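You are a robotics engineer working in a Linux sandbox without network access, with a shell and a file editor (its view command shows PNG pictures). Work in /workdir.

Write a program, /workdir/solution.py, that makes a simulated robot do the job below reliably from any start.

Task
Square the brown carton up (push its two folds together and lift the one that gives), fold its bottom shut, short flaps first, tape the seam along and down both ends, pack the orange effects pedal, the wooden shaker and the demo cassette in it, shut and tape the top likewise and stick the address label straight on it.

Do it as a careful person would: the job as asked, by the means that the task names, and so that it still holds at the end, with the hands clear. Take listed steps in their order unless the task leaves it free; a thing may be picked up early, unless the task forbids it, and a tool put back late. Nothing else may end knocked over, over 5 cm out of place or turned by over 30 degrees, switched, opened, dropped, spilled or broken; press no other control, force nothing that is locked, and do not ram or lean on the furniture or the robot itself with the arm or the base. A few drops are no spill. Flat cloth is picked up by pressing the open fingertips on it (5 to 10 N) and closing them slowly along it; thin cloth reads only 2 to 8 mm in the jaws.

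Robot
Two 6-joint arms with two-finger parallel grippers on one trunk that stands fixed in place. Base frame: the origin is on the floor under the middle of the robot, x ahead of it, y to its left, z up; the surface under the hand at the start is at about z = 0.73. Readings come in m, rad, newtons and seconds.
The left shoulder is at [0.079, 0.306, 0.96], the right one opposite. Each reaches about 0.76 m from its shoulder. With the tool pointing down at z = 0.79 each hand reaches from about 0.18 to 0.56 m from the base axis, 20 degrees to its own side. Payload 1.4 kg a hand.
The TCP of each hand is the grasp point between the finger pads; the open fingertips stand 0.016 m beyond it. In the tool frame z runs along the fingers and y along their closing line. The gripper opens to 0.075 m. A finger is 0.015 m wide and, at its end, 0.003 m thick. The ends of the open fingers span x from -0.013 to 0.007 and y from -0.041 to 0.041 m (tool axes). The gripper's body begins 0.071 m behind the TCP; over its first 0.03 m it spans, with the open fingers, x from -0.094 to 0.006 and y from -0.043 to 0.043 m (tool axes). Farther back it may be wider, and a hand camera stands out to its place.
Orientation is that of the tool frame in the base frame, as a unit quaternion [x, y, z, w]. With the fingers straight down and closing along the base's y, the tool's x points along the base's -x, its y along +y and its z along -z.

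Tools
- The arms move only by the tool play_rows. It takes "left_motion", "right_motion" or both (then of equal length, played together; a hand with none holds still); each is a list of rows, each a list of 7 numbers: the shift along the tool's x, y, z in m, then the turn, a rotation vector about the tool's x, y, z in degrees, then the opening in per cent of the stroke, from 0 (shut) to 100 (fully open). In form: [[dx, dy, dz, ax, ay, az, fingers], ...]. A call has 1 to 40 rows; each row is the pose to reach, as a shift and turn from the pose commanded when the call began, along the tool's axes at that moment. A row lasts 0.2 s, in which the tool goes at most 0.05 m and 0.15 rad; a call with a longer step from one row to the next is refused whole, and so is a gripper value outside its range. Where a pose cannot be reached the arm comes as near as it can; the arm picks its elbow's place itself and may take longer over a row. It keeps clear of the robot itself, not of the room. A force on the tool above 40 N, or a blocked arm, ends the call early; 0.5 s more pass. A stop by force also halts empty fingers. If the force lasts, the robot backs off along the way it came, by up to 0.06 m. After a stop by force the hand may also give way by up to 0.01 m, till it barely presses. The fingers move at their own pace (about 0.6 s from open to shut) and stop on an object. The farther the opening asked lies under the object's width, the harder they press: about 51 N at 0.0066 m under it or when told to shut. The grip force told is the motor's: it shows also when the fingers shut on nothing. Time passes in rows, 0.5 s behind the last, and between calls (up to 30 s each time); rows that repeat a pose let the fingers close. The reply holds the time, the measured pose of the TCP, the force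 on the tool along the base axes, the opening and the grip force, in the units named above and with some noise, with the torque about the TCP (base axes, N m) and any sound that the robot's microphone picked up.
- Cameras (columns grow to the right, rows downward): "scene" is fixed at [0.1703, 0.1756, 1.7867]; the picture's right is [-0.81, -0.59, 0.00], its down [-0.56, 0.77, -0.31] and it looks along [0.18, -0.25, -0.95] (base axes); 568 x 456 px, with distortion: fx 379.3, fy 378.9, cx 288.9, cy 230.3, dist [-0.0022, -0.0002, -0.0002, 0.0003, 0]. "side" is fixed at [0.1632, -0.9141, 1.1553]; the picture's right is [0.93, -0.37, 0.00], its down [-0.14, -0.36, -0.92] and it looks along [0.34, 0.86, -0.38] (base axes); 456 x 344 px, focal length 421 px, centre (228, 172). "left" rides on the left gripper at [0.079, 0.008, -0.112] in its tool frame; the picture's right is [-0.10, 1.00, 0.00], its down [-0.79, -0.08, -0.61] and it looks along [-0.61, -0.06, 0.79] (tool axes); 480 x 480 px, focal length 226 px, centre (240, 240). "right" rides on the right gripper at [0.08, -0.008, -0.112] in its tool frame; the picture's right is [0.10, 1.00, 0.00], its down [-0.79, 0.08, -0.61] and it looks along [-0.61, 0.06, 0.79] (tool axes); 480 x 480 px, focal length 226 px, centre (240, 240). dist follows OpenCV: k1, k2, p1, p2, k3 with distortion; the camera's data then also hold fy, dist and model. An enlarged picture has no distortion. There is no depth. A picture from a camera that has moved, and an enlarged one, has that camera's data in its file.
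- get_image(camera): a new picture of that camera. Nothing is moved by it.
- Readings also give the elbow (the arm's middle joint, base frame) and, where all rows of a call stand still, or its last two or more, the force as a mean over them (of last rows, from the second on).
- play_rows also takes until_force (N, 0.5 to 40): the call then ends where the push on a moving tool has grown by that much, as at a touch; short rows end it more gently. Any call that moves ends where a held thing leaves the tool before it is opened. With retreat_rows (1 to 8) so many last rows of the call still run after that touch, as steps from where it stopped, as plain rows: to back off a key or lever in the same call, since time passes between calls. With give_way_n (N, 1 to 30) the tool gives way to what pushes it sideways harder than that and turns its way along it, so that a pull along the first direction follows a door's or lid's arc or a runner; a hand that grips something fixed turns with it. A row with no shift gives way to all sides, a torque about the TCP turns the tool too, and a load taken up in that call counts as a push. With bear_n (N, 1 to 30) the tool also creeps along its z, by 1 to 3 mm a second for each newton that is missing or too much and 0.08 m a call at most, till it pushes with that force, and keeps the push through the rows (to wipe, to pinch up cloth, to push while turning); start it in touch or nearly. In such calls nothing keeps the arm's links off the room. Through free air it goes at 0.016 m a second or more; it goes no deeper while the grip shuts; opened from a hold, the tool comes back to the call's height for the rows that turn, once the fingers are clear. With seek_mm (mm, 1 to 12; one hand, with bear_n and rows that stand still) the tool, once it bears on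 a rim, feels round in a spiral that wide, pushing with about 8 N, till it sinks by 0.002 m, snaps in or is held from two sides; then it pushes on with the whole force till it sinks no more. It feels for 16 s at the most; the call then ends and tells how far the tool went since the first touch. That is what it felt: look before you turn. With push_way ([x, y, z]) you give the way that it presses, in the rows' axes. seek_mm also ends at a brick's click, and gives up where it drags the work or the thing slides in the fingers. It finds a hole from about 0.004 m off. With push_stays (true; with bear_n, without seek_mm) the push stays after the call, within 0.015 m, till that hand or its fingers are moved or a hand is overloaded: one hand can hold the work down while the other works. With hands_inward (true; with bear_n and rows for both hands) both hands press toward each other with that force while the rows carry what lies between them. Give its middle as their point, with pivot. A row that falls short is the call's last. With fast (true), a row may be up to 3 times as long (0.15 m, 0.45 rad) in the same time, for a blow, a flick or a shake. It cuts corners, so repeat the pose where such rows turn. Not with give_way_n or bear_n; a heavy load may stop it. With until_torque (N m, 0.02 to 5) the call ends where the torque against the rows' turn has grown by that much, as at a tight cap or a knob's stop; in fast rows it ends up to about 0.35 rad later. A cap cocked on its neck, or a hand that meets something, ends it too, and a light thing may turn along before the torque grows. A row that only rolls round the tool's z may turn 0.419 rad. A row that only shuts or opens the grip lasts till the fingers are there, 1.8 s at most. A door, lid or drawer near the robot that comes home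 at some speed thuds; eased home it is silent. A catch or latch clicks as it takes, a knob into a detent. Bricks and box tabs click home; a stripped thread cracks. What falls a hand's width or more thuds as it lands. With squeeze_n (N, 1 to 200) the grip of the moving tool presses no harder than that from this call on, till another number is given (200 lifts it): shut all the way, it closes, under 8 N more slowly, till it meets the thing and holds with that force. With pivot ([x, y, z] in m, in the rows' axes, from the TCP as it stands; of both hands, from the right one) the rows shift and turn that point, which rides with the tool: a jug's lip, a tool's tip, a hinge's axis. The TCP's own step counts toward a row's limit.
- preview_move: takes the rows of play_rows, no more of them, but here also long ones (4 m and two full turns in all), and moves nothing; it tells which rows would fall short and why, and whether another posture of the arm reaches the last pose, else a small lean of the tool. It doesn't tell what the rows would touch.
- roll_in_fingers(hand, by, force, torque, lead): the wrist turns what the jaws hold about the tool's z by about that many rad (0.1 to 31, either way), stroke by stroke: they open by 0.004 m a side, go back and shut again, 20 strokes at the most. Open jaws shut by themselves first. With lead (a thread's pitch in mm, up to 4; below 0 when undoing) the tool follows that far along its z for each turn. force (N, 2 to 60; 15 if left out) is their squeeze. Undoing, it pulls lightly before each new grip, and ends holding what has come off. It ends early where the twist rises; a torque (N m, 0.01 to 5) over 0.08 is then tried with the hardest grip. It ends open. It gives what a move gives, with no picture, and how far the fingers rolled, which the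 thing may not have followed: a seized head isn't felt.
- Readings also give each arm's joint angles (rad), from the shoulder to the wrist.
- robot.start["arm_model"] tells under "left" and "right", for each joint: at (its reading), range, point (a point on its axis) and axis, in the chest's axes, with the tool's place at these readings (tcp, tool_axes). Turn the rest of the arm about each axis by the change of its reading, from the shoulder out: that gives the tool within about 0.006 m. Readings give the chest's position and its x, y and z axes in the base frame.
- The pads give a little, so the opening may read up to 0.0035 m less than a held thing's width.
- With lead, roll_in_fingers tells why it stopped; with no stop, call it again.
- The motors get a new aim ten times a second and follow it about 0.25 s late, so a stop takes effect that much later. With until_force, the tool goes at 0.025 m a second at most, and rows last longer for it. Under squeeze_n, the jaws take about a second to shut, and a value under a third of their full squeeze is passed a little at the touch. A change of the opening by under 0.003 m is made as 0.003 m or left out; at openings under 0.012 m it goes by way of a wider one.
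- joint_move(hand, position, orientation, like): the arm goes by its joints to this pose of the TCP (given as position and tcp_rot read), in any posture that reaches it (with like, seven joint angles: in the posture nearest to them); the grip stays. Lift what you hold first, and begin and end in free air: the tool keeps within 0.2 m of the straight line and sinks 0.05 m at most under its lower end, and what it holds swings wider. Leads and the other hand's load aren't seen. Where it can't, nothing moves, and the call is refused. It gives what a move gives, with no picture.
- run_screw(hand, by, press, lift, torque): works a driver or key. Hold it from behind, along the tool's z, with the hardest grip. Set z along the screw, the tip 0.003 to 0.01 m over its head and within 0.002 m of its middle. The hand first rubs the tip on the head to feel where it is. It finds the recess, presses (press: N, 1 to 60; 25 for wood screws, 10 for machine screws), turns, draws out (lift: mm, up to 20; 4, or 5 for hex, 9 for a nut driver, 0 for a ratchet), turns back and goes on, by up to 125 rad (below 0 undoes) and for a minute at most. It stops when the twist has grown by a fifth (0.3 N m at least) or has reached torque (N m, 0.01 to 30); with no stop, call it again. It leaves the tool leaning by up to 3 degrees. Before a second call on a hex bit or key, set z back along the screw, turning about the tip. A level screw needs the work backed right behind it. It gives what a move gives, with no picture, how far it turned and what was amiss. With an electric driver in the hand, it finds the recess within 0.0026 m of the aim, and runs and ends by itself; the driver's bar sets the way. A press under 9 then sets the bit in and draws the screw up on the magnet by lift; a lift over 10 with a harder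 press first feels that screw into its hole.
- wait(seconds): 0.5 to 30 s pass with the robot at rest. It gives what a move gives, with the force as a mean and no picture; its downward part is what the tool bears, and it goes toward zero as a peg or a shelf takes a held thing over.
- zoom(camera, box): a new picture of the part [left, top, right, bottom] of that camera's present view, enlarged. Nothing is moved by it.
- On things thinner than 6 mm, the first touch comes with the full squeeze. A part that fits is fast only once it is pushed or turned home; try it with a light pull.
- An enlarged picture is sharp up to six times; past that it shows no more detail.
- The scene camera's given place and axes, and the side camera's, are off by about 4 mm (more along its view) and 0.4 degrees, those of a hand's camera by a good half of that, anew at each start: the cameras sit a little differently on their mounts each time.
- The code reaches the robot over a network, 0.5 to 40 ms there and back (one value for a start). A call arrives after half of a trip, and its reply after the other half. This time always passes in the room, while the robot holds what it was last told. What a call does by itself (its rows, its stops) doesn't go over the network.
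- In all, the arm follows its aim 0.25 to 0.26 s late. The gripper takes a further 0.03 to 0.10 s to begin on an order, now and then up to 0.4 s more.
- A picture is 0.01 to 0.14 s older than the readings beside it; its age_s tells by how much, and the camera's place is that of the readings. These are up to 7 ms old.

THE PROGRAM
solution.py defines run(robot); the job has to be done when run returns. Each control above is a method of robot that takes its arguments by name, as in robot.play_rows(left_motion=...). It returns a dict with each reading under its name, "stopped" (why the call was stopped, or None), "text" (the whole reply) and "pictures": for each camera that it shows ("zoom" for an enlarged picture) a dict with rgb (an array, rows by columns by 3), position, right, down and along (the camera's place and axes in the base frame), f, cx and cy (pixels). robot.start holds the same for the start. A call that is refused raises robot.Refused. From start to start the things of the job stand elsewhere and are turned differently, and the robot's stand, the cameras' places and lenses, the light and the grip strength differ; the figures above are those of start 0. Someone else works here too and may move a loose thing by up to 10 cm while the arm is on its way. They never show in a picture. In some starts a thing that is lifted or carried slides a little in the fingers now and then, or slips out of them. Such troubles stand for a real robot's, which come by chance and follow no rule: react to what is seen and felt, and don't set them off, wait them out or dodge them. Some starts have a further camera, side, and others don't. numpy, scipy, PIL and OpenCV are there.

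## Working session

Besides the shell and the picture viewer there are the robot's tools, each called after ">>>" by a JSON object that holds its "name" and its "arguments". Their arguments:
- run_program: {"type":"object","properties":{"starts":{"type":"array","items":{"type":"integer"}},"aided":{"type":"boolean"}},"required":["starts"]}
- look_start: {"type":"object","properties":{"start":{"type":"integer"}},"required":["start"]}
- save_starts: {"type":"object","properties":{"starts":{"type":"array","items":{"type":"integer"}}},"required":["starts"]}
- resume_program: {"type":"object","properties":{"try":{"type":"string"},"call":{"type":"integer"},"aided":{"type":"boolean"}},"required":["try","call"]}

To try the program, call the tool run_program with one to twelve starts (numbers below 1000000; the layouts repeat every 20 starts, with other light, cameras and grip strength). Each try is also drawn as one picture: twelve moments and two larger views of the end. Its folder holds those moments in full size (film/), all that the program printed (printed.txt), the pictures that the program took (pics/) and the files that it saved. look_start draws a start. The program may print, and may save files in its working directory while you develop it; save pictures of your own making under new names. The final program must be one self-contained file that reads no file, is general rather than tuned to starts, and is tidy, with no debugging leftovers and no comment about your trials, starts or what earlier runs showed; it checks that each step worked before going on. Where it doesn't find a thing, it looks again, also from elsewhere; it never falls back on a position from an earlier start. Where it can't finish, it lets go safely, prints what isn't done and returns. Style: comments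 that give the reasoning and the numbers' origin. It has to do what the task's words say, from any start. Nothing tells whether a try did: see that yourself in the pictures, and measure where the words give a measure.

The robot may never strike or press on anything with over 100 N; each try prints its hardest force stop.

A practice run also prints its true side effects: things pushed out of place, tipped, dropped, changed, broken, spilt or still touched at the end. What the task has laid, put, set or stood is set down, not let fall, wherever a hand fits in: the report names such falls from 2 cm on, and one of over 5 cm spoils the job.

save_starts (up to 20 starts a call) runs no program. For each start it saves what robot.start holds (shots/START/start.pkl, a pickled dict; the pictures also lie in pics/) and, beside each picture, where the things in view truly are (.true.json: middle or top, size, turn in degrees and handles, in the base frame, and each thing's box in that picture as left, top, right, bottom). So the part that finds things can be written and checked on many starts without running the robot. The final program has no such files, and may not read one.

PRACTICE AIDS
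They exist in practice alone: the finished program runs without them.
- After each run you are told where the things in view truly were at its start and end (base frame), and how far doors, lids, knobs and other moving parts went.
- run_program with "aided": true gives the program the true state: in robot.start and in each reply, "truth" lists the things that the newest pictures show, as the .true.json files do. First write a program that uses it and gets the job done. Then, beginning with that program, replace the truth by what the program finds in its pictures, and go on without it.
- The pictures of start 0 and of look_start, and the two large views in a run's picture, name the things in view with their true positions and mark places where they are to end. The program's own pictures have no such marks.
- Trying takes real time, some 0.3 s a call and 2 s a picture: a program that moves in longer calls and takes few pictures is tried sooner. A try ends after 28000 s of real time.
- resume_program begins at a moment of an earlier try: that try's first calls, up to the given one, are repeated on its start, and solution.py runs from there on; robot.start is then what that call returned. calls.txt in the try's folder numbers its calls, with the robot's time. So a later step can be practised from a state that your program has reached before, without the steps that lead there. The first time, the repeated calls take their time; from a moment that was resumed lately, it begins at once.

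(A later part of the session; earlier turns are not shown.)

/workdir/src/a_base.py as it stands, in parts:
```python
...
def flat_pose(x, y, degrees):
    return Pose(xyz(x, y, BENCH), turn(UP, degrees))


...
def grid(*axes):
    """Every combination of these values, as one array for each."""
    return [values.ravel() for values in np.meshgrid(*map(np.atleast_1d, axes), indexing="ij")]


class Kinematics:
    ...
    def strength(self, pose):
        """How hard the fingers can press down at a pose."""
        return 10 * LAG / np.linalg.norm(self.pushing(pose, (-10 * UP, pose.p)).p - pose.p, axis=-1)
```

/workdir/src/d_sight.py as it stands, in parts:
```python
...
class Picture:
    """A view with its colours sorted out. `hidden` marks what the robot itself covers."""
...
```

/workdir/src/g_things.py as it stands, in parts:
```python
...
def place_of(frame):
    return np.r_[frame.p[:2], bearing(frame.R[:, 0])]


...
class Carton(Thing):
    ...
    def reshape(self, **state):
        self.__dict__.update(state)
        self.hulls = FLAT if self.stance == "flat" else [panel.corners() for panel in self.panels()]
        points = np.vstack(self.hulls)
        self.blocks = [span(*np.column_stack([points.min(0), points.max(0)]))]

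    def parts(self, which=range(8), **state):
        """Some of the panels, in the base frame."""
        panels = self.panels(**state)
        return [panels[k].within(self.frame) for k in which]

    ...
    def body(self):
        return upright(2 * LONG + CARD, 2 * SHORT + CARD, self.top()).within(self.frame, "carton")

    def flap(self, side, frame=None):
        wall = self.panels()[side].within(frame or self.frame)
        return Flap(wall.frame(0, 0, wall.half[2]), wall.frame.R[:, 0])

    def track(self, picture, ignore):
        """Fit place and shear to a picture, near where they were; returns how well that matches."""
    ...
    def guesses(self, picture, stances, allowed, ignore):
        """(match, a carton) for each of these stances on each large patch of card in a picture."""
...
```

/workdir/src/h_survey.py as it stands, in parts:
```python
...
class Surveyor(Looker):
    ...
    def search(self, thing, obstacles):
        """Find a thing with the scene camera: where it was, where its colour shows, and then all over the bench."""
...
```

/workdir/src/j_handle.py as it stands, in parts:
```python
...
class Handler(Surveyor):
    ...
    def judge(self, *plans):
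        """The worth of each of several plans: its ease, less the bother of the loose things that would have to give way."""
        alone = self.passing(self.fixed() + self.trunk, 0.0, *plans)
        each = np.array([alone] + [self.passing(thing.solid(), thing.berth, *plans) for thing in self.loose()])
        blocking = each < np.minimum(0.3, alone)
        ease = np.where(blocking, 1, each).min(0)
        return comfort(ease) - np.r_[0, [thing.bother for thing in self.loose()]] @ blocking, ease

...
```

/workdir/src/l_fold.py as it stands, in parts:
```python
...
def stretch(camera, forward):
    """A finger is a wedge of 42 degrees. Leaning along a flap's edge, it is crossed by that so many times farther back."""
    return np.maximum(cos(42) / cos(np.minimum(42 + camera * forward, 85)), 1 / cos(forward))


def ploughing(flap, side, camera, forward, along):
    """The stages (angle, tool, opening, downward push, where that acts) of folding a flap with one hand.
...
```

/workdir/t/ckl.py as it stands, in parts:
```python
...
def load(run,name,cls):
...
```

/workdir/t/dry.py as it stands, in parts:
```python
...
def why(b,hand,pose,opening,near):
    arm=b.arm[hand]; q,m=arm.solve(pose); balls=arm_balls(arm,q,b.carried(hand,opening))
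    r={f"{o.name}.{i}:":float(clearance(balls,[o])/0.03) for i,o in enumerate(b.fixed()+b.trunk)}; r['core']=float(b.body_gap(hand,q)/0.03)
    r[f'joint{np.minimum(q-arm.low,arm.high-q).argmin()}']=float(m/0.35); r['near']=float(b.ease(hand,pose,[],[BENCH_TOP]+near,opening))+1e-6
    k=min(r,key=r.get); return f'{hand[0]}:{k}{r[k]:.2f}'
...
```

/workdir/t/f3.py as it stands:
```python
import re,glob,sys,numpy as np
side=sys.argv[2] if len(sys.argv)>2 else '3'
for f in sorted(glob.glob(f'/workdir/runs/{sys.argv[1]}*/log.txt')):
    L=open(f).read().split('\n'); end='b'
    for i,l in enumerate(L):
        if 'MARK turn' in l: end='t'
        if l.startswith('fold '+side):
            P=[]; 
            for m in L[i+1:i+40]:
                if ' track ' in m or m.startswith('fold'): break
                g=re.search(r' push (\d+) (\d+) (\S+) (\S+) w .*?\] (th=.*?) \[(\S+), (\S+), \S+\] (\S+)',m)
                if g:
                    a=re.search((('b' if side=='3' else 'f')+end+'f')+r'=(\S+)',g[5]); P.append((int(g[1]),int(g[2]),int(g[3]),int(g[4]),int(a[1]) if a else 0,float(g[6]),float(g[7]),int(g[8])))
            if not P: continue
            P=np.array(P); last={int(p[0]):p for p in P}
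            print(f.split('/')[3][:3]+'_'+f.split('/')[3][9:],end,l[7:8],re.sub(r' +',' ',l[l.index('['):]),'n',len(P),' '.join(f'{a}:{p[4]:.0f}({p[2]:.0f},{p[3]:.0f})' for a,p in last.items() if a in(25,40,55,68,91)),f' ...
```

View /workdir/v/a.png

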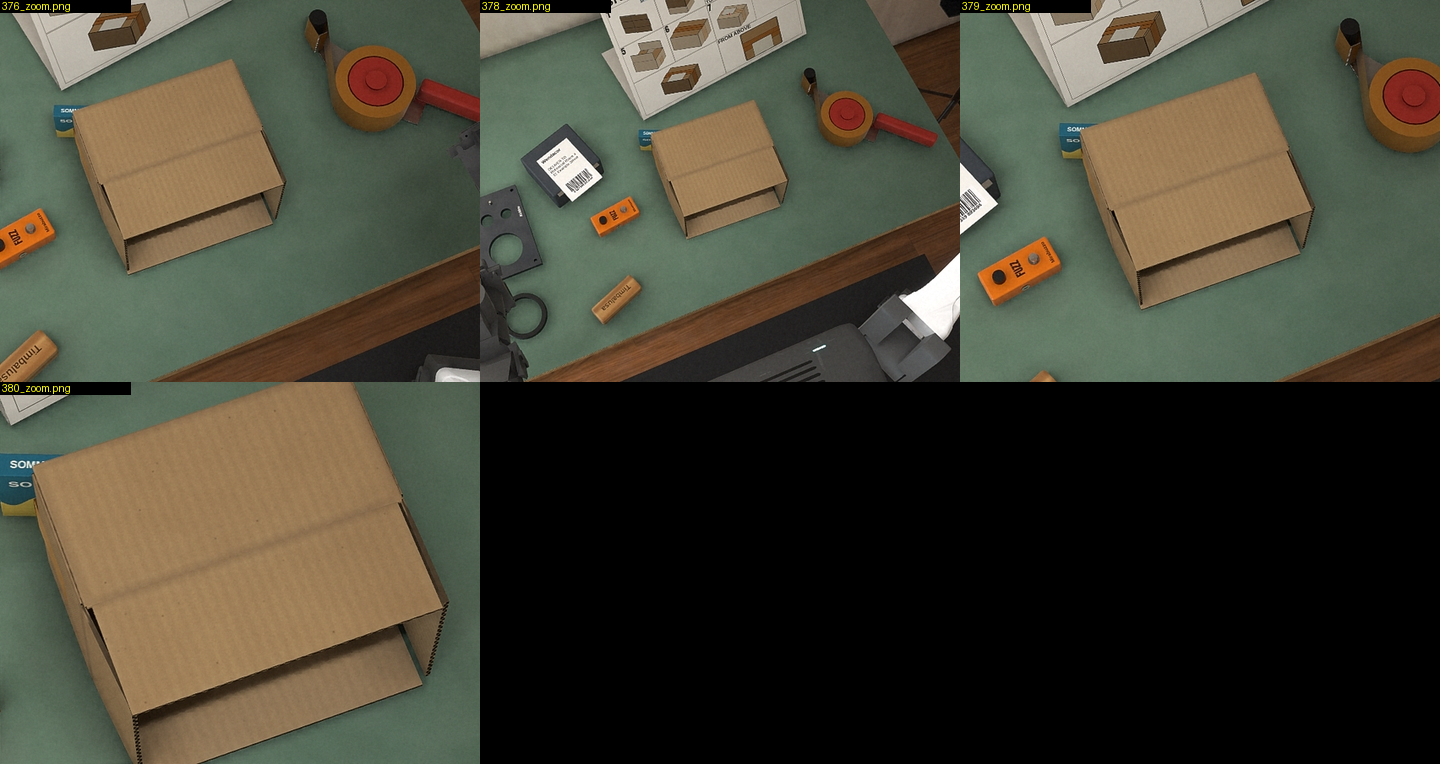

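```bash
cd /workdir; cat > t/sw.py <<'EOF'
import re,glob,sys,numpy as np
for f in sorted(glob.glob(f'/workdir/runs/{sys.argv[1]}*/log.txt')):
    L=open(f).read().split('\n')
    for i,l in enumerate(L):
        if l.startswith('swing'):
            s=re.sub(r'array|[(),]','',l[6:]); s=re.sub(r' +',' ',s)
            P=[m for m in L[i+1:i+12] if 'peek' in m][:3]
            tail=[re.search(r'\[(\S+), (\S+), (\S+)\] (\S+) (\S+)$',m) for m in P]
            print(f.split('/')[3][:3]+'_'+f.split('/')[3][9:],s,re.sub(r' +',' ',P[0][P[0].index('swing')+6:P[0].index('th=')]).replace('.',''),' | '.join(f'{t[4]} {t[5]}' if t else '?' for t in tail), tail[0][1],tail[0][2])
EOF
python3 t/sw.py '10[057]'; sed -n '/MARK stand/,/TROUBLE/p' runs/107_start53/log.txt | grep -v "^  File\|^    " | cut -c1-200 | head -70
```

```text
100_0 [[ 0.94 0. -0.34] [-0.64 0.6 -0.48]] [-107 -25 94] [-7 -0 0] [108 -28 88] [ 8 -0 0]  -60 90 | -66 90 | -67 90 0.338 -0.258
100_1 [[ 0.94 0. -0.34] [-0.5 0.6 -0.63]] [-109 -25 92] [-8 0 0] [111 -26 89] [ 8 -0 0]  -58 90 | -78 144 | -71 90 0.355 -0.262
100_12 [[ 0.87 -0.09 -0.49] [-0.5 0.6 -0.63]] [-109 -22 92] [-8 1 -0] [110 -26 87] [ 8 -0 -1]  -61 90 | -56 137 | -58 90 0.376 -0.194
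100_13 [[ 0.94 0. -0.34] [-0.5 0.6 -0.63]] [-108 -27 93] [-7 1 0] [108 -26 87] [ 7 -1 -1]  -58 90 | -58 143 | -59 90 0.358 -0.275
100_2 [[ 0.94 0. -0.34] [-0.5 0.6 -0.63]] [-107 -25 95] [-7 1 -0] [110 -25 96] [ 6 -1 -1]  -53 90 | -52 134 | -54 90 0.394 -0.19
100_4 [[ 0.94 -0.17 -0.3 ] [-0.64 0.6 -0.48]] [-107 -24 98] [-8 0 1] [110 -25 90] [ 9 0 -0]  -60 90 | -66 140 | -60 90 0.34 -0.242
100_6 [[ 0.94 0. -0.34] [-0.5 0.6 -0.63]] [-107 -24 93] [-8 1 -1] [111 -25 89] [ 7 -1 -0]  -58 90 | -58 136 | -62 90 0.376 -0.259
100_7 [[ 0.77 -0.5 -0.41] [-0.64 0.48 -0.6 ]] [-106 -24 95] [-8 -0 0] [109 -26 89] [ 8 -1 -1]  -63 90 | -63 135 | -63 98 0.306 -0.198
105_11 [[ 0.87 -0.25 -0.43] [-0.5 0.71 -0.49]] [-108 -23 94] [-7 0 0] [108 -28 88] [ 7 -0 -0]  -60 90 | -64 90 | -65 90 0.358 -0.237
105_14 [[ 0.87 -0.25 -0.43] [-0.5 0.6 -0.63]] [-107 -24 94] [-8 1 0] [109 -26 93] [ 8 -1 -1]  -58 90 | -54 145 | -55 90 0.361 -0.242
105_18 [[ 0.94 0. -0.34] [-0.5 0.6 -0.63]] [-107 -28 93] [-6 -0 0] [110 -25 89] [ 5 1 -1]  -54 90 | -57 90 | -59 90 0.38 -0.22
105_19 [[ 0.94 0. -0.34] [-0.5 0.6 -0.63]] [-109 -26 91] [-7 -0 0] [113 -25 93] [ 8 -0 -1]  -56 90 | -59 150 | -58 90 0.367 -0.237
105_2 [[ 0.94 0. -0.34] [-0.5 0.6 -0.63]] [-107 -27 97] [-7 1 0] [111 -26 94] [ 8 0 -1]  -55 90 | -58 152 | -56 128 0.371 -0.242
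105_33 [[ 0.94 0. -0.34] [-0.64 0.6 -0.48]] [-107 -26 94] [-7 -0 1] [107 -27 89] [ 8 -1 -0]  -57 90 | -60 90 | -61 90 0.352 -0.242
105_43 [[ 0.94 0. -0.34] [-0.5 0.71 -0.49]] [-108 -24 96] [-7 -0 0] [108 -27 89] [ 7 -0 -1]  -58 90 | -79 169 | -85 180 0.352 -0.287
107_16 [[ 0.77 -0.37 -0.53] [-0.5 0.71 -0.49]] [-107 -22 94] [-8 0 1] [109 -27 89] [ 6 -1 -0]  -63 90 | -66 90 | -69 85 0.315 -0.273
107_17 [[ 0.77 -0.5 -0.41] [-0.5 0.71 -0.49]] [-104 -23 98] [-8 -0 1] [114 -28 88] [ 7 -1 -1]  -67 90 | -73 119 | -69 90 0.322 -0.268
107_20 [[ 0.94 -0.17 -0.3 ] [-0.64 0.69 -0.33]] [-107 -26 97] [-7 0 -0] [112 -27 89] [ 8 -0 -1]  -64 90 | -67 141 | -63 90 0.315 -0.257
107_21 [[ 0.94 0. -0.34] [-0.5 0.71 -0.49]] [-109 -25 92] [-7 -0 0] [111 -26 89] [ 7 1 -1]  -59 91 | -90 163 | -92 180 0.356 -0.245
107_26 [[ 0.87 -0.09 -0.49] [-0.5 0.6 -0.63]] [-108 -24 90] [-7 0 1] [108 -26 89] [8 0 1]  -52 90 | -55 90 | -53 85 0.396 -0.212
107_27 [[ 0.94 -0.17 -0.3 ] [-0.5 0.71 -0.49]] [-106 -24 99] [-7 0 0] [110 -25 89] [ 8 -1 -0]  -60 90 | -58 134 | -61 91 0.338 -0.257
107_35 [[ 0.94 0. -0.34] [-0.5 0.6 -0.63]] [-108 -26 93] [-8 -0 -1] [108 -25 88] [ 8 -0 -0]  -52 90 | -56 121 | -58 90 0.38 -0.241
107_38 [[ 0.94 0. -0.34] [-0.5 0.6 -0.63]] [-107 -26 94] [-7 1 -1] [110 -26 89] [ 6 -0 -1]  -55 90 | -76 150 | -83 171 0.377 -0.206
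107_43 [[ 0.87 -0.38 -0.32] [-0.64 0.48 -0.6 ]] [-105 -22 100] [-8 0 1] [108 -27 88] [ 6 0 -0]  -61 90 | -63 130 | -64 90 0.338 -0.266
107_52 [[ 0.87 -0.09 -0.49] [-0.5 0.6 -0.63]] [-110 -24 91] [-8 1 0] [107 -30 92] [ 7 -0 -1]  -54 90 | -51 131 | -52 90 0.392 -0.162
107_9 [[ 0.94 -0.17 -0.3 ] [-0.5 0.71 -0.49]] [-108 -25 97] [-8 -1 1] [113 -24 88] [ 8 -0 -0]  -62 90 | -72 140 | -67 90 0.323 -0.293
MARK stand call 186 t=322 real 32 MB 269
arrange 7 0.97 1.57 [1.0, 1.0, 1.0, 0.97, 0.97]
[196 t=341] peek trued [-0.49  0.71 -0.5 ] [-5.7  1.   0.5] [5.7 0.2 0.3] th=120 rbf=2 [0.336, -0.231, 0.857] -57 90
[200 t=350] track 0.95 [  0.395  -0.191 -57.065] 93 [0. 0. 0. 0.] | true th=94  [0.335, -0.232, 0.856] -57 90 err [-2. -3.  1.] -0.1
arrange 19 0.75 1.4 [1.0, 0.98, 0.93, 0.93, 0.99, 0.75]
fold 1 right [-1.    10.    -0.025]
[204 t=361]  push 0 5 -1 -4 w 70/70 [ 0. -1.  4.] th=94  [0.335, -0.232, 0.856] -57 90
[205 t=363]  push 12 10 -1 -6 w 70/70 [1. 1. 9.] th=94 rbf=12 [0.335, -0.232, 0.856] -57 90
[206 t=364]  push 25 10 -3 -6 w 70/70 [-0.  1.  8.] th=94 rbf=27 [0.335, -0.232, 0.856] -57 90
[207 t=365]  push 40 7 -1 -5 w 70/70 [ 1. -0.  6.] th=94 rbf=40 [0.335, -0.232, 0.856] -57 90
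[208 t=366]  push 55 6 0 -4 w 70/70 [ 1. -0.  3.] th=94 rbf=55 [0.335, -0.232, 0.856] -57 90
[209 t=367]  push 72 6 -1 -2 w 70/70 [2. 0. 4.] th=93 rbf=72 [0.334, -0.231, 0.856] -57 90
[210 t=368]  push 87 6 -0 -3 w 70/70 [-0. -1.  3.] th=92 rbf=87 [0.334, -0.231, 0.856] -57 90
[211 t=370]  push 100 6 1 -4 w 70/70 [-0. -2.  4.] th=92 rbf=100 [0.334, -0.231, 0.856] -57 90
[212 t=371]  push 117 7 3 -2 w 53/53 [0. 1. 3.] th=92 rbf=115 [0.337, -0.237, 0.856] -56 90
[213 t=372]  push 133 6 3 4 w 35/36 [ 0. -0.  5.] th=90 rbf=125 [0.335, -0.235, 0.856] -55 90
[215 t=374]  tuck 0.0245 w 27.9/27.3 [0. 2. 5.] 26.0 th=90 rbf=135 [0.333, -0.233, 0.856] -54 90
[220 t=381] track 0.96 [  0.392  -0.192 -54.219] 88 [ 0. 74.  0.  0.] | true th=89 rbf=75 [0.331, -0.232, 0.856] -54 90 err [-3. -3.  1.] -0.2
arrange 46 0.24 0.96 [0.86, 0.5, 0.45, 0.4, 0.44, 0.24]
fold 0 right [  1.    -20.      0.025]
[223 t=388]  push 0 5 -2 -3 w 70/70 [-0.  1.  5.] th=89 rbf=75 [0.331, -0.232, 0.856] -54 90
[224 t=389]  push 12 10 -4 -6 w 69/70 [-1.  0.  9.] th=89 lbf=13 rbf=75 [0.331, -0.232, 0.856] -54 90
[225 t=390]  push 25 10 -2 -5 w 69/70 [-1. -0.  7.] th=89 lbf=24 rbf=75 [0.331, -0.232, 0.856] -54 90
[226 t=391]  push 40 7 -2 -3 w 70/70 [-2.  0.  6.] th=89 lbf=39 rbf=75 [0.331, -0.232, 0.856] -54 90
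[227 t=392]  push 55 6 -3 -4 w 70/70 [-0.  1.  4.] th=89 lbf=56 rbf=75 [0.331, -0.232, 0.856] -54 90
[228 t=393]  push 72 6 -3 -4 w 70/70 [-1.  0.  4.] th=88 lbf=75 rbf=75 [0.331, -0.232, 0.856] -54 90
[229 t=395]  push 87 6 -1 -4 w 70/70 [-0.  1.  4.] th=88 lbf=90 rbf=75 [0.331, -0.232, 0.856] -54 90
[230 t=396]  push 100 6 1 -2 w 70/70 [0. 1. 4.] th=88 lbf=99 rbf=74 [0.331, -0.232, 0.856] -54 90
[231 t=397]  push 117 7 3 -3 w 54/53 [-0. -1.  4.] th=87 lbf=117 rbf=74 [0.327, -0.227, 0.856] -54 90
[232 t=398]  push 133 6 2 -0 w 36/36 [-1.  0.  5.] th=87 lbf=130 rbf=74 [0.327, -0.228, 0.856] -54 90
[233 t=399]  push 149 4 1 2 w 23/24 [ 0. -1.  4.] th=87 lbf=147 rbf=74 [0.33, -0.231, 0.856] -54 90
[234 t=400]  push 165 3 -3 3 w 13/13 [ 1. -1.  4.] th=87 lbf=162 rbf=74 [0.333, -0.234, 0.857] -54 90
[236 t=404]  tuck 0.0334 w 13.0/10.0 [0. 1. 4.] 36.0 th=87 lbf=164 rbf=74 [0.331, -0.232, 0.856] -55 90
[239 t=409] track 0.49 [  0.392  -0.192 -54.219] 88 [83. 74.  0.  0.] | true th=87 lbf=159 rbf=74 [0.183, -0.383, 0.926] -89 95 err [145. 148. -70.] 34.8
[241 t=412] track 0.0 [  0.392  -0.192 -54.219] 88 [83. 74.  0.  0.] | true th=87 lbf=159 rbf=74 [0.19, -0.516, 0.957] -121 72 err [ 138.  281. -100.] 66.8
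[243 t=415] track 0.0 [  0.291  -0.461 -82.307] 85 [83. 74.  0.  0.] | true th=87 lbf=159 rbf=74 [0.014, -0.549, 0.956] -161 73 err [201.  84. -99.] 78.7
TROUBLE Traceback (most recent call last):
```

```bash
cd /workdir; ls runs/107_start21/trk33* runs/105_start43/trk5[01]* runs/107_start38/trk3[45]*; cat > t/p23.py <<'EOF'
from ckl import *
from q_job import *
import sys
def P(f): x=place_of(f); return f'({x[0]*1000:.0f},{x[1]*1000:.0f},{x[2]:.0f})'
def get(run,k):
    view,tint,hidden,ignore,c,truth=pickle.load(open(f'/workdir/runs/{run}/trk{k}.pkl','rb'))
    return Picture(view,tint,hidden*1),ignore,c
for run,wide,close in (('107_start21',335,336),('105_start43',511,512),('105_start43',518,519)):
    p,ig,c=get(run,wide); pc,_,_=get(run,close)
    print(run,p.view.size)
    for m,o in c.guesses(p,('standing','lying'),lambda x:True,ig):
        print(o.stance,round(m,2),P(o.frame),end=' -> '); print(round(o.track(pc,ig),2),P(o.frame))
EOF
cd t; python3 p23.py; cd ..; grep -E "track" runs/107_start38/log.txt | sed -n '/^\[34/,/^\[36/p' | cut -c1-170
```

```text
runs/105_start43/trk510.pkl
runs/105_start43/trk510.png
runs/105_start43/trk511.pkl
runs/105_start43/trk511.png
runs/105_start43/trk512.pkl
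runs/105_start43/trk512.png
runs/105_start43/trk517.pkl
runs/105_start43/trk517.png
runs/105_start43/trk518.pkl
runs/105_start43/trk518.png
runs/105_start43/trk519.pkl
runs/105_start43/trk519.png
runs/107_start21/trk333.pkl
runs/107_start21/trk333.png
runs/107_start21/trk335.pkl
runs/107_start21/trk335.png
runs/107_start21/trk336.pkl
runs/107_start21/trk336.png
runs/107_start38/trk352.pkl
runs/107_start38/trk352.png
runs/107_start38/trk354.pkl
runs/107_start38/trk354.png
runs/107_start38/trk355.pkl
runs/107_start38/trk355.png
107_start21 [568. 453.]
standing 0.94 (464,-159,-91) -> 0.85 (463,-159,-92)
lying 0.69 (477,-196,-165) -> 0.62 (477,-196,-165)
105_start43 [568. 453.]
standing 0.89 (417,-198,-89) -> 0.7 (417,-198,-89)
lying 0.72 (436,-243,-166) -> 0.63 (436,-243,-166)
standing 0.21 (551,424,-162) -> 0.0 (551,424,-162)
lying 0.08 (566,409,-159) -> 0.0 (566,409,-159)
105_start43 [568. 453.]
standing 0.89 (418,-197,-89) -> 0.71 (418,-197,-89)
lying 0.96 (458,-200,-85) -> 0.96 (458,-199,-86)
standing 0.1 (529,441,-110) -> 0.0 (529,441,-110)
lying 0.19 (535,384,179) -> 0.0 (535,384,179)
```

```bash
cd /workdir; cat src/o_pack.py; sed -n '/MARK turn/,$p' runs/107_start16/log.txt | grep -v "^  File\|^    " | cut -c1-170 | head -50; grep -E "^shift|^drag|MARK" runs/107_start16/log.txt | cut -c1-120
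```

```text
from n_turn import *


def stowing(frame, along, height, lean):
    """The right hand in or over the open carton, with its camera over the near flap."""
    return frame * by_tip(xyz(along, STOW_TIP[1] + 0.0005 * (STOW_LEAN - lean), height), xyz(0, -sin(lean), -cos(lean)), vec(0, -1, 0))


class Packer(Turner):
    """Packs the three things."""

    def pack(self, thing):
        for _ in range(3):
            self.uncover(thing)
            self.fetch(thing, uses(thing))
            try:
                return self.stow(thing)
            except Slipped:
                self.lost("right")
        raise Failed(f"the {thing.name} keeps slipping out of the hand")

    def uncover(self, thing):
        """Slide the carton aside if it keeps both hands from a thing, to where the right one can still pack it."""
        carton, ways = self.carton, [("right", uses(thing), 1.0)] + [(hand, grasps(thing), 0.0) for hand in HANDS]
        for _ in range(2):
            if any(score > 0 for hand, choices, _ in ways for score, *_ in self.ways_to_take(hand, thing, choices)):
                return
            self.find(thing)
        frames = flat_pose(*grid(np.arange(0.28, 0.5, 0.02), np.arange(-0.46, 0.05, 0.03), np.arange(-110, -35, 10)))
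        frames = frames[self.ground.depth(frames(self.footprint().corners()[::2] * 0.8)).min(-1) > 0]
        frames = frames[clearance(placed(carton.blocks[0].balls(0.025), frames), self.obstacles(carton)[1:] + self.trunk) > 0.01]
        stations = [("right", stowing(frames, STOWAGE[thing.name][0], height, lean), 0.03, []) for height, lean in ((STOW_TIP[2], STOW_LEAN), (0.26, -30))]
        packable, best = self.rate(stations, self.obstacles(carton, thing)[1:]), np.full(len(frames.p), -9.0)
        for hand, choices, bonus in ways:
            for score, _, pose in self.ways_to_take(hand, thing, choices, carton)[:8]:
                balls = self.arm_at(hand, Pose.stack([pose, pose * Pose(-0.06 * UP)]), self.opening_for(thing))
                gap = clearance(placed(balls, frames.inv()), carton.blocks)
                best = np.maximum(best, np.minimum(score, gap / 0.02 - 0.3) + bonus * (gap > 0.015))
        if best.max() == -9:
            raise Failed(f"the {thing.name} is out of both hands' reach")
        worth = best + comfort(np.minimum(packable, 0.5)) + self.nearness(carton, frames) - carton.frame.gap(frames)[1] / 2
        order = np.argsort(-worth)[:24]
        log("uncover", np.round(worth[order[0]], 2), np.round(best[order[0]], 2), np.round(packable[order[0]], 2))  #D
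        self.zone, self.site = [], []
        self.drag(frames[order], worth[order])

    def stow(self, thing):
        """Lower what the right hand holds into the carton."""
        for _ in range(3):
            way = self.hold_over(thing)
            if self.confirm("right", self.carton):
                break
        # The arm's errors are taken out while the thing still hangs free; once it touches, it would drag the carton along.
        for pose in way[1:]:
            error = np.clip(self.cmd["right"].p - self.pose("right").p, -0.012, 0.012)
            self.glide({"right": pose.moved(error)}, speed=0.07, hold=1)
        for _ in range(2):
            high = self.tip("right")[2] - BENCH - STOW_TIP[2]
            if high > 0.001:
                self.move({"right": self.cmd["right"].moved(-min(high, 0.008) * UP)}, speed=0.04, hold=1)
        self.check_hold("right")
        log("release", np.round(1000 * self.carton.frame.inv()(self.tip("right"))), self.force("right"), self.width("right"))  #D
        self.move({"right": [self.width("right") + 0.009]}, hold=3)
        self.let_go("right", None)
        self.glide({"right": way[::-1]}, speed=0.1)

    def hold_over(self, thing):
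        """Bring a thing over its place in the carton; returns the tool's way down from there."""
        carton, along = self.carton, STOWAGE[thing.name][0]
        # High up the wrist can't hold the tool upright, so it leans away from the robot there.
        leans = np.arange(-5, -41, -5)
        hanging = placed(self.load["right"], stowing(Pose(), 0, 0, leans))
        heights = carton.blocks[0].half[2] * 2 + 0.015 - (hanging[..., 2] - hanging[..., 3]).min(-1)
        ease = self.ease("right", stowing(carton.frame, along, heights, leans), self.obstacles(carton))
        k = int((np.minimum(ease, 0.6) + leans / 200).argmax())
        way = [stowing(carton.frame, along, height, np.interp(height, (0.1, heights[k]), (STOW_LEAN, leans[k])))
               for height in np.linspace(heights[k], STOW_TIP[2] + 0.008, 6)]
        log("stow", thing.name, leans[k], round(heights[k], 3), np.round(ease[k], 2), np.round(self.arm["right"].solve(Pose.stack(way))[1], 2))  #D
        self.make_way("right", Pose.stack(way))
        self.travel("right", self.bearing_load("right", way[0]), self.obstacles(), speed=0.15)
        self.check_hold("right")
        return way
MARK turn call 459 t=885 real 65 MB 281
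confirm effects pedal 0.31 [7.7 4.2 0.3]
[473 t=910] taken effects pedal right 0.0394 [ 0.28  0.   -0.96]
stow effects pedal -5 0.224 0.75 [0.26 0.34 0.42 0.5  0.58 0.69]
confirm carton 0.89 [ 5.6 -4.  -1. ]
release [ 45. -41.  49.] [ 0.3  0.6 -1.3] 0.0394
MARK pedal call 484 t=928 real 29 MB 281
TROUBLE Traceback (most recent call last):
a_base.Failed: the shaker is out of both hands' reach

[493 t=936] track 0.93 [  0.396  -0.256 -61.278] 89 [0. 0. 0. 0.] | true th=87  [0.463, -0.218, 0.782] -61 90 err [ 1. -2.  1.] -0.3
[494 t=936] track 0.93 [  0.396  -0.255 -60.741] 89 [0. 0. 0. 0.] | true th=87  [0.463, -0.218, 0.782] -61 90 err [ 0. -1.  1.] 0.3
[495 t=936] track 0.93 [  0.396  -0.255 -60.759] 89 [0. 0. 0. 0.] | true th=87  [0.463, -0.218, 0.782] -61 90 err [ 1. -1.  1.] 0.2
TROUBLE Traceback (most recent call last):
a_base.Failed: the shaker is out of both hands' reach

[504 t=945] track 0.93 [  0.396  -0.255 -61.18 ] 89 [0. 0. 0. 0.] | true th=87  [0.463, -0.218, 0.782] -61 90 err [ 1. -2.  1.] -0.2
[505 t=945] track 0.93 [  0.396  -0.256 -60.683] 89 [0. 0. 0. 0.] | true th=87  [0.463, -0.218, 0.782] -61 90 err [ 0. -1.  1.] 0.3
[506 t=945] track 0.93 [  0.396  -0.255 -61.076] 89 [0. 0. 0. 0.] | true th=87  [0.463, -0.218, 0.782] -61 90 err [ 1. -2.  1.] -0.1
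TROUBLE Traceback (most recent call last):
a_base.Failed: the shaker is out of both hands' reach

[515 t=956] track 0.93 [  0.396  -0.256 -61.133] 89 [0. 0. 0. 0.] | true th=87  [0.463, -0.218, 0.782] -61 90 err [ 1. -2.  1.] -0.1
[516 t=956] track 0.93 [  0.396  -0.255 -60.74 ] 89 [0. 0. 0. 0.] | true th=87  [0.463, -0.218, 0.782] -61 90 err [ 0. -1.  1.] 0.3
[517 t=956] track 0.93 [  0.396  -0.256 -61.079] 89 [0. 0. 0. 0.] | true th=87  [0.463, -0.218, 0.782] -61 90 err [ 1. -2.  1.] -0.1
TROUBLE Traceback (most recent call last):
a_base.Failed: the shaker is out of both hands' reach

aise bad
a_base.Failed: the shaker is out of both hands' reach

[522 t=956] peek failed th=87  [0.463, -0.218, 0.782] -61 90
MARK survey call 71 t=101 real 95 MB 201
shift tape gun right 2.1 [ 0.3703 -0.5752  9.3877] [  0.24  -0.6  -90.  ]
shift cassette right 3.52 [ 0.5096 -0.1921 83.1174] [ 0.28  0.04 60.  ]
drag [  0.2916  -0.2721 -58.3604] [  0.3316  -0.2721 -58.3604] 0 15
MARK square call 196 t=364 real 298 MB 281
MARK stand call 207 t=396 real 32 MB 281
drag [  0.2414  -0.2302 -87.1465] [  0.38  -0.24 -66.  ] 21
drag [  0.3719  -0.2395 -64.9068] [  0.38  -0.24 -66.  ] 31
MARK close1 call 338 t=624 real 172 MB 281
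shift tape gun right 3.87 [  0.2381  -0.5994 -90.5553] [ 0.28 -0.6  45.  ]
MARK seal1 call 432 t=813 real 165 MB 281
drag [  0.3164  -0.1546 -51.7291] [  0.4   -0.26 -62.  ] 4
MARK turn call 459 t=885 real 65 MB 281
MARK pedal call 484 t=928 real 29 MB 281
```

```bash
cd /workdir; python3 t/f3.py '107' 3 | grep " b "; grep -E "^fold|track|tuck" runs/107_start16/log.txt | sed -n '/^fold/,$p' | head -24 | cut -c1-150; grep -h "tuck" runs/10[57]*/log.txt | awk '{print $4,$6}' | sed -E 's/\// /' | awk '{printf "%.1f ", $2-$3} END{print ""}'
```

```text
107_16 b r [ 1. 10. -0.08] n 7 25:14(3,-1) 40:36(-1,-2) 55:54(-3,-4) 68:26(-29,-31) slid 78 -20 at 0.30 -76
107_16 b r [-1. 0. 0.] n 7 25:29(-2,-8) 40:48(-7,-16) 55:55(-5,-10) 68:44(-8,-11) 91:27(6,-6) slid 60 6 at 0.22 -96
107_16 b l [ 1. -20. 0.08] n 7 25:34(1,-12) 40:53(0,-21) 55:57(7,-12) 68:85(-1,-21) 91:90(3,-3) slid 4 3 at 0.16 -90
107_17 b l [ 1. -20. 0.08] n 10 25:14(2,2) 40:43(-9,-6) 55:56(-5,-4) 68:83(-8,-18) 91:90(1,-2) slid 11 0 at 0.29 -65
107_20 b l [ 1. -30. 0.06] n 10 25:16(2,3) 40:50(-10,-10) 55:60(-4,-7) 68:88(-5,-18) 91:90(3,1) slid 10 -2 at 0.30 -69
107_21 b l [ 1. -30. 0.06] n 10 25:15(2,3) 40:56(-11,-17) 55:59(-2,-5) 68:86(-4,-16) 91:90(4,1) slid 9 -2 at 0.31 -63
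107_26 b l [ 1. -20. 0.06] n 10 25:15(2,1) 40:58(-15,-22) 55:57(-1,-7) 68:86(-6,-20) 91:90(3,-2) slid 13 0 at 0.32 -57
107_27 b l [ 1. -30. 0.06] n 9 25:16(0,-1) 40:41(-6,-6) 55:58(-4,-8) 68:86(-8,-20) 91:90(1,-2) slid 11 -2 at 0.32 -64
107_35 b l [ 1. -20. 0.08] n 9 25:15(3,0) 40:43(-6,-6) 55:56(-2,-5) 68:88(-5,-21) 91:90(3,-1) slid 11 -1 at 0.35 -51
107_38 b l [ 1. -20. 0.06] n 9 25:15(3,0) 40:34(-1,0) 55:54(-2,-4) 68:86(-6,-20) 91:90(2,-1) slid 9 -1 at 0.32 -54
107_43 b l [ 1. -30. 0.06] n 9 25:18(0,-1) 40:42(-8,-6) 55:57(-6,-6) 68:82(-4,-16) 91:90(5,-1) slid 12 -1 at 0.31 -65
107_52 b l [ 1. -20. 0.02] n 9 25:18(1,-2) 40:52(-10,-16) 55:58(-2,-8) 68:86(-8,-20) 91:90(2,0) slid 11 0 at 0.31 -61
107_9 b r [ 1. 10. -0.08] n 11 25:13(3,-3) 40:16(5,5) 55:49(-4,-4) 68:66(-7,-10) 91:90(-1,-5) slid 14 -2 at 0.30 -72
fold 1 right [-1.   20.   -0.01]
[222 t=418]  tuck 0.0271 w 28.5/30.1 [1. 1. 5.] 28.0 th=86 rbf=138 [0.298, -0.263, 0.856] -71 90
[227 t=424] track 0.94 [  0.373  -0.244 -69.66 ] 86 [ 0. 74.  0.  0.] | true th=87 rbf=76 [0.301, -0.267, 0.856] -70 90 err [-1.  2.  1.] 0.3
fold 0 right [  1.    -10.      0.025]
[243 t=446]  tuck 0.0336 w 10.1/10.0 [-0.  0. -1.] 34.0 th=87 lbf=168 rbf=76 [0.299, -0.27, 0.856] -72 90
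[250 t=456] track 0.92 [  0.366  -0.241 -73.5  ] 86 [90. 76.  0.  0.] | true th=87 lbf=115 rbf=76 [0.292, -0.259, 0.856] -74 90 err [-1.  2.  1.] 0.5
[252 t=458] track 0.91 [  0.366  -0.24  -73.254] 85 [90. 78.  0.  0.] | true th=87 lbf=115 rbf=76 [0.292, -0.259, 0.856] -74 90 err [-1.  3.  1.] 0.7
[253 t=458] track 0.92 [  0.366  -0.241 -73.438] 86 [90. 78.  0.  0.] | true th=87 lbf=115 rbf=76 [0.292, -0.259, 0.856] -74 90 err [-1.  2.  1.] 0.6
fold 2 left [-1.   40.   -0.06]
[279 t=506] track 0.94 [  0.37   -0.239 -74.969] 86 [90. 78. 49.  0.] | true th=88 fbf=51 lbf=95 rbf=86 [0.296, -0.257, 0.856] -76 90 err [-1.  3.  1.
fold 3 right [ 1.   10.   -0.08]
[291 t=526] track 0.94 [  0.296  -0.24  -93.617] 87 [90. 78. 49. 19.] | true th=89 bbf=25 fbf=50 lbf=94 rbf=86 ftf=2 [0.221, -0.232, 0.856] -96 90 err
fold 3 right [-1.  0.  0.]
[305 t=549] track 0.95 [  0.237  -0.232 -89.487] 88 [90. 78. 49. 49.] | true th=89 bbf=27 fbf=50 lbf=94 rbf=86 [0.162, -0.232, 0.856] -90 90 err [-2. 
fold 3 left [  1.   -20.     0.08]
[319 t=573] track 0.97 [  0.241  -0.23  -87.147] 87 [90. 78. 49. 49.] | true th=87 bbf=49 fbf=50 lbf=94 rbf=89 [0.167, -0.232, 0.856] -87 90 err [-2. 
[329 t=596] track 0.96 [  0.372  -0.239 -64.907] 89 [90. 78. 49. 49.] | true th=88 bbf=49 fbf=52 rbf=89 [0.302, -0.269, 0.856] -66 90 err [-0. -1.  1.
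[337 t=619] track 0.95 [  0.376  -0.238 -65.1  ] 88 [90. 78. 49. 49.] | true th=87 bbf=49 fbf=52 rbf=89 [0.306, -0.268, 0.856] -66 90 err [-0. -0.  0.
[420 t=792] track 0.94 [  0.383  -0.242 -62.142] 85 [90. 90. 90. 90.] | true th=87  [0.314, -0.274, 0.856] -63 90 err [-2.  3.  1.] 0.9
[444 t=853] track 0.98 [  0.316  -0.155 -51.729] 89 [0. 0. 0. 0.] | true th=-819  [0.376, -0.106, 0.782] -52 90 err [ 1. -2.  1.] 0.3
[454 t=876] track 0.93 [  0.396  -0.256 -61.283] 89 [0. 0. 0. 0.] | true th=87  [0.463, -0.218, 0.782] -61 90 err [ 1. -2.  1.] -0.3
[457 t=880] track 0.93 [  0.396  -0.255 -60.71 ] 89 [0. 0. 0. 0.] | true th=87  [0.463, -0.218, 0.782] -61 90 err [ 0. -1.  1.] 0.3
[458 t=880] track 0.93 [  0.396  -0.256 -60.876] 89 [0. 0. 0. 0.] | true th=87  [0.463, -0.218, 0.782] -61 90 err [ 1. -2.  1.] 0.1
[493 t=936] track 0.93 [  0.396  -0.256 -61.278] 89 [0. 0. 0. 0.] | true th=87  [0.463, -0.218, 0.782] -61 90 err [ 1. -2.  1.] -0.3
0.8 -1.1 -0.8 0.3 0.3 0.4 1.6 -0.3 -1.3 -0.5 -0.4 -0.9 0.2 0.4 0.4 -1.6 -2.0 0.8 -0.4 0.3 -0.7 -0.1 -1.4 0.4 1.8 -0.5 -1.6 -0.3 -0.9 0.2 0.7 -0.1 -1.6 0.1 0.7 -0.5 -0.6 0.1 -1.1 -0.8 -0.7 -0.3 -1.8 -0.9 -1.0 0.3 -1.1 -0.5 -1.1 -0.1 0.9 -0.5 -1.7 -0.5 1.1 0.0 0.7 0.0 1.2 0.4 0.3 0.0 0.5 -0.3 0.4 -1.7 -1.0 1.1 0.6 3.0 0.7 0.2 0.8 0.2 
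```

```bash
cd /workdir/t; cat > p24.py <<'EOF'
from dry import *
import l_fold
for run,place in (('107_start16',(0.37,-0.239,-75)),('107_start16',(0.38,-0.24,-66)),('107_start9',(0.375,-0.26,-72))):
    b=load(run,'stand',Dry); c=b.carton; print(run,P(c.frame)); c.frame=flat_pose(*place); c.reshape(flaps=vec(90,76,49,0),folded=3,shear=87)
    side=3
    styles=np.array(grid((-1, 1), np.arange(-60, 61, 10), np.arange(-0.08, 0.081, 0.02))); styles=styles[:,stretch(*styles[:2])<2.1]
    others=c.parts([6])+[c.body()]
    stages=ploughing(c.flap(3),3,*styles)
    crossing = np.abs(styles[2] - 0.022 * np.tan(styles[1] * DEG))
    fancy = -3 * np.abs(styles[2]) - 0.5 * stretch(*styles[:2]) - 40 * np.maximum(crossing - 0.09, 0)
    for h in HANDS:
        st=[(h,stages[i][1],stages[i][2],others) for i in (0,3,4,5,7)]
        w,e=b.judge(st); strength=0.25*np.minimum(b.arm[h].strength(stages[1][1]) - stages[1][3] - 0.5, 0)
        tot=w+fancy+strength
        for k in np.argsort(-tot)[:3]: print(h,styles[:,k],'tot %.2f ease %.2f fancy %.2f str %.2f'%(tot[k],e[k],fancy[k],strength[k]),[why(b,h,p[k],o,n) for h,p,o,n in st])
EOF
python3 p24.py; grep -E "^places|^stand|track" ../runs/107_start16/log.txt | sed -n '/^stand/,$p' | head -4 | cut -c1-150; grep -B1 -E "^fold 3" ../runs/107_start9/log.txt | cut -c1-150; grep -E "track" ../runs/107_start9/log.txt | sed -n 5,16p | cut -c1-100
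```

```text
107_start16 (370,-244,-70)
left [  1.   -30.     0.08] tot -0.59 ease 0.30 fancy -0.93 str -0.70 ['l:pedestal.11:1.37', 'l:near0.82', 'l:near0.30', 'l:near0.40', 'l:near0.65']
left [  1.   -30.     0.06] tot -0.74 ease 0.20 fancy -0.76 str -0.77 ['l:pedestal.11:1.37', 'l:near0.82', 'l:near0.30', 'l:near0.40', 'l:joint30.20']
left [  1.   -40.     0.02] tot -1.17 ease 0.18 fancy -0.71 str -1.20 ['l:pedestal.11:1.36', 'l:near0.80', 'l:near0.18', 'l:near0.22', 'l:near0.53']
right [ 1.   10.   -0.08] tot 0.30 ease 0.43 fancy -0.84 str 0.00 ['r:pedestal.12:1.57', 'r:near0.98', 'r:near0.43', 'r:near0.49', 'r:near0.76']
right [ 1.   10.   -0.06] tot 0.26 ease 0.31 fancy -0.78 str 0.00 ['r:pedestal.12:1.58', 'r:near0.91', 'r:near0.31', 'r:near0.35', 'r:near0.63']
right [ -1.   -10.     0.08] tot 0.22 ease 0.32 fancy -0.84 str 0.00 ['r:pedestal.12:1.59', 'r:near0.92', 'r:near0.32', 'r:near0.39', 'r:near0.64']
107_start16 (370,-244,-70)
left [  1.   -30.     0.06] tot -0.20 ease 0.30 fancy -0.76 str -0.48 ['l:pedestal.11:1.40', 'l:near0.82', 'l:near0.30', 'l:near0.41', 'l:joint30.30']
left [  1.   -30.     0.08] tot -0.27 ease 0.30 fancy -0.93 str -0.38 ['l:pedestal.11:1.39', 'l:near0.82', 'l:near0.30', 'l:near0.41', 'l:near0.65']
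left [  1.   -40.     0.06] tot -0.93 ease 0.18 fancy -0.83 str -0.83 ['l:pedestal.11:1.37', 'l:near0.80', 'l:near0.18', 'l:near0.22', 'l:near0.53']
right [ 1.    0.   -0.08] tot 0.36 ease 0.48 fancy -0.74 str -0.08 ['r:pedestal.12:1.57', 'r:near0.97', 'r:near0.48', 'r:near0.51', 'r:near0.82']
right [ 1.   10.   -0.08] tot 0.30 ease 0.43 fancy -0.84 str 0.00 ['r:pedestal.12:1.49', 'r:near0.98', 'r:near0.43', 'r:near0.49', 'r:joint30.55']
right [ 1.    0.   -0.06] tot 0.30 ease 0.42 fancy -0.68 str -0.16 ['r:pedestal.12:1.58', 'r:near0.85', 'r:near0.42', 'r:near0.45', 'r:near0.73']
107_start9 (370,-242,-67)
left [  1.   -30.     0.08] tot -0.50 ease 0.29 fancy -0.93 str -0.61 ['l:pedestal.7:1.34', 'l:near0.82', 'l:near0.29', 'l:near0.39', 'l:joint30.42']
left [  1.   -40.     0.06] tot -1.15 ease 0.18 fancy -0.83 str -1.02 ['l:pedestal.7:1.31', 'l:near0.79', 'l:near0.18', 'l:near0.21', 'l:near0.52']
left [  1.   -40.     0.04] tot -1.15 ease 0.18 fancy -0.77 str -1.08 ['l:pedestal.7:1.33', 'l:near0.79', 'l:near0.18', 'l:near0.21', 'l:near0.52']
right [ 1.    0.   -0.08] tot 0.35 ease 0.47 fancy -0.74 str -0.09 ['r:pedestal.8:1.58', 'r:near0.97', 'r:near0.47', 'r:near0.51', 'r:near0.82']
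right [ 1.   10.   -0.08] tot 0.30 ease 0.43 fancy -0.84 str 0.00 ['r:pedestal.8:1.52', 'r:near0.98', 'r:near0.43', 'r:near0.49', 'r:joint30.63']
right [ 1.    0.   -0.06] tot 0.27 ease 0.42 fancy -0.68 str -0.18 ['r:pedestal.8:1.58', 'r:near0.85', 'r:near0.42', 'r:near0.45', 'r:near0.73']
stand [  0.38  -0.24 -66.  ] [-1. 18.  0.] 14
[206 t=395] track 0.94 [  0.37   -0.244 -69.711] 85 [0. 0. 0. 0.] | true th=87  [0.298, -0.266, 0.856] -70 90 err [-2.  2.  1.] 0.3
[227 t=424] track 0.94 [  0.373  -0.244 -69.66 ] 86 [ 0. 74.  0.  0.] | true th=87 rbf=76 [0.301, -0.267, 0.856] -70 90 err [-1.  2.  1.] 0.3
[250 t=456] track 0.92 [  0.366  -0.241 -73.5  ] 86 [90. 76.  0.  0.] | true th=87 lbf=115 rbf=76 [0.292, -0.259, 0.856] -74 90 err [-1.  2.  1.] 0.5
arrange 144 0.43 1.14 [1.0, 0.97, 0.43, 0.49, 0.71, 0.71]
fold 3 right [ 1.   10.   -0.08]
--
arrange 125 0.41 1.13 [1.0, 0.92, 0.41, 0.47, 0.67, 0.67]
fold 3 left [  1.   -20.     0.08]
[118 t=206] track 0.98 [  0.37   -0.242 -66.587] 85 [0. 0. 0. 0.] | true th=84  [0.295, -0.266, 0.85
[139 t=234] track 0.98 [  0.374  -0.237 -67.953] 87 [ 0. 74.  0.  0.] | true th=87 rbf=73 [0.3, -0.2
[162 t=265] track 0.92 [  0.369  -0.233 -70.89 ] 87 [90. 74.  0.  0.] | true th=87 lbf=115 rbf=73 [0
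[164 t=267] track 0.92 [  0.369  -0.233 -70.775] 87 [90. 74.  0.  0.] | true th=87 lbf=115 rbf=73 [0
[165 t=267] track 0.92 [  0.369  -0.232 -70.941] 87 [90. 73.  0.  0.] | true th=87 lbf=115 rbf=73 [0
[190 t=315] track 0.99 [  0.372  -0.231 -71.873] 87 [90. 73. 49.  0.] | true th=88 fbf=51 lbf=94 rbf
[208 t=341] track 0.98 [  0.358  -0.238 -74.518] 88 [90. 73. 49. 49.] | true th=90 bbf=45 fbf=50 lbf
[218 t=365] track 0.98 [  0.373  -0.243 -64.148] 91 [90. 73. 49. 49.] | true th=89 bbf=45 fbf=52 lbf
[226 t=387] track 0.97 [  0.378  -0.241 -65.363] 92 [90. 73. 49. 49.] | true th=90 bbf=45 fbf=52 lbf
[304 t=545] track 0.99 [  0.384  -0.244 -62.911] 91 [90. 90. 90. 90.] | true th=90 fbf=90 rbf=90 [0.
[376 t=690] track 0.98 [  0.39   -0.256 -62.88 ] 92 [90. 90. 90. 90.] | true th=90 fbf=90 rbf=90 [0.
[420 t=791] track 0.97 [  0.386  -0.261 -66.566] 89 [0. 0. 0. 0.] | true th=90 ltf=7 [0.456, -0.231,
```

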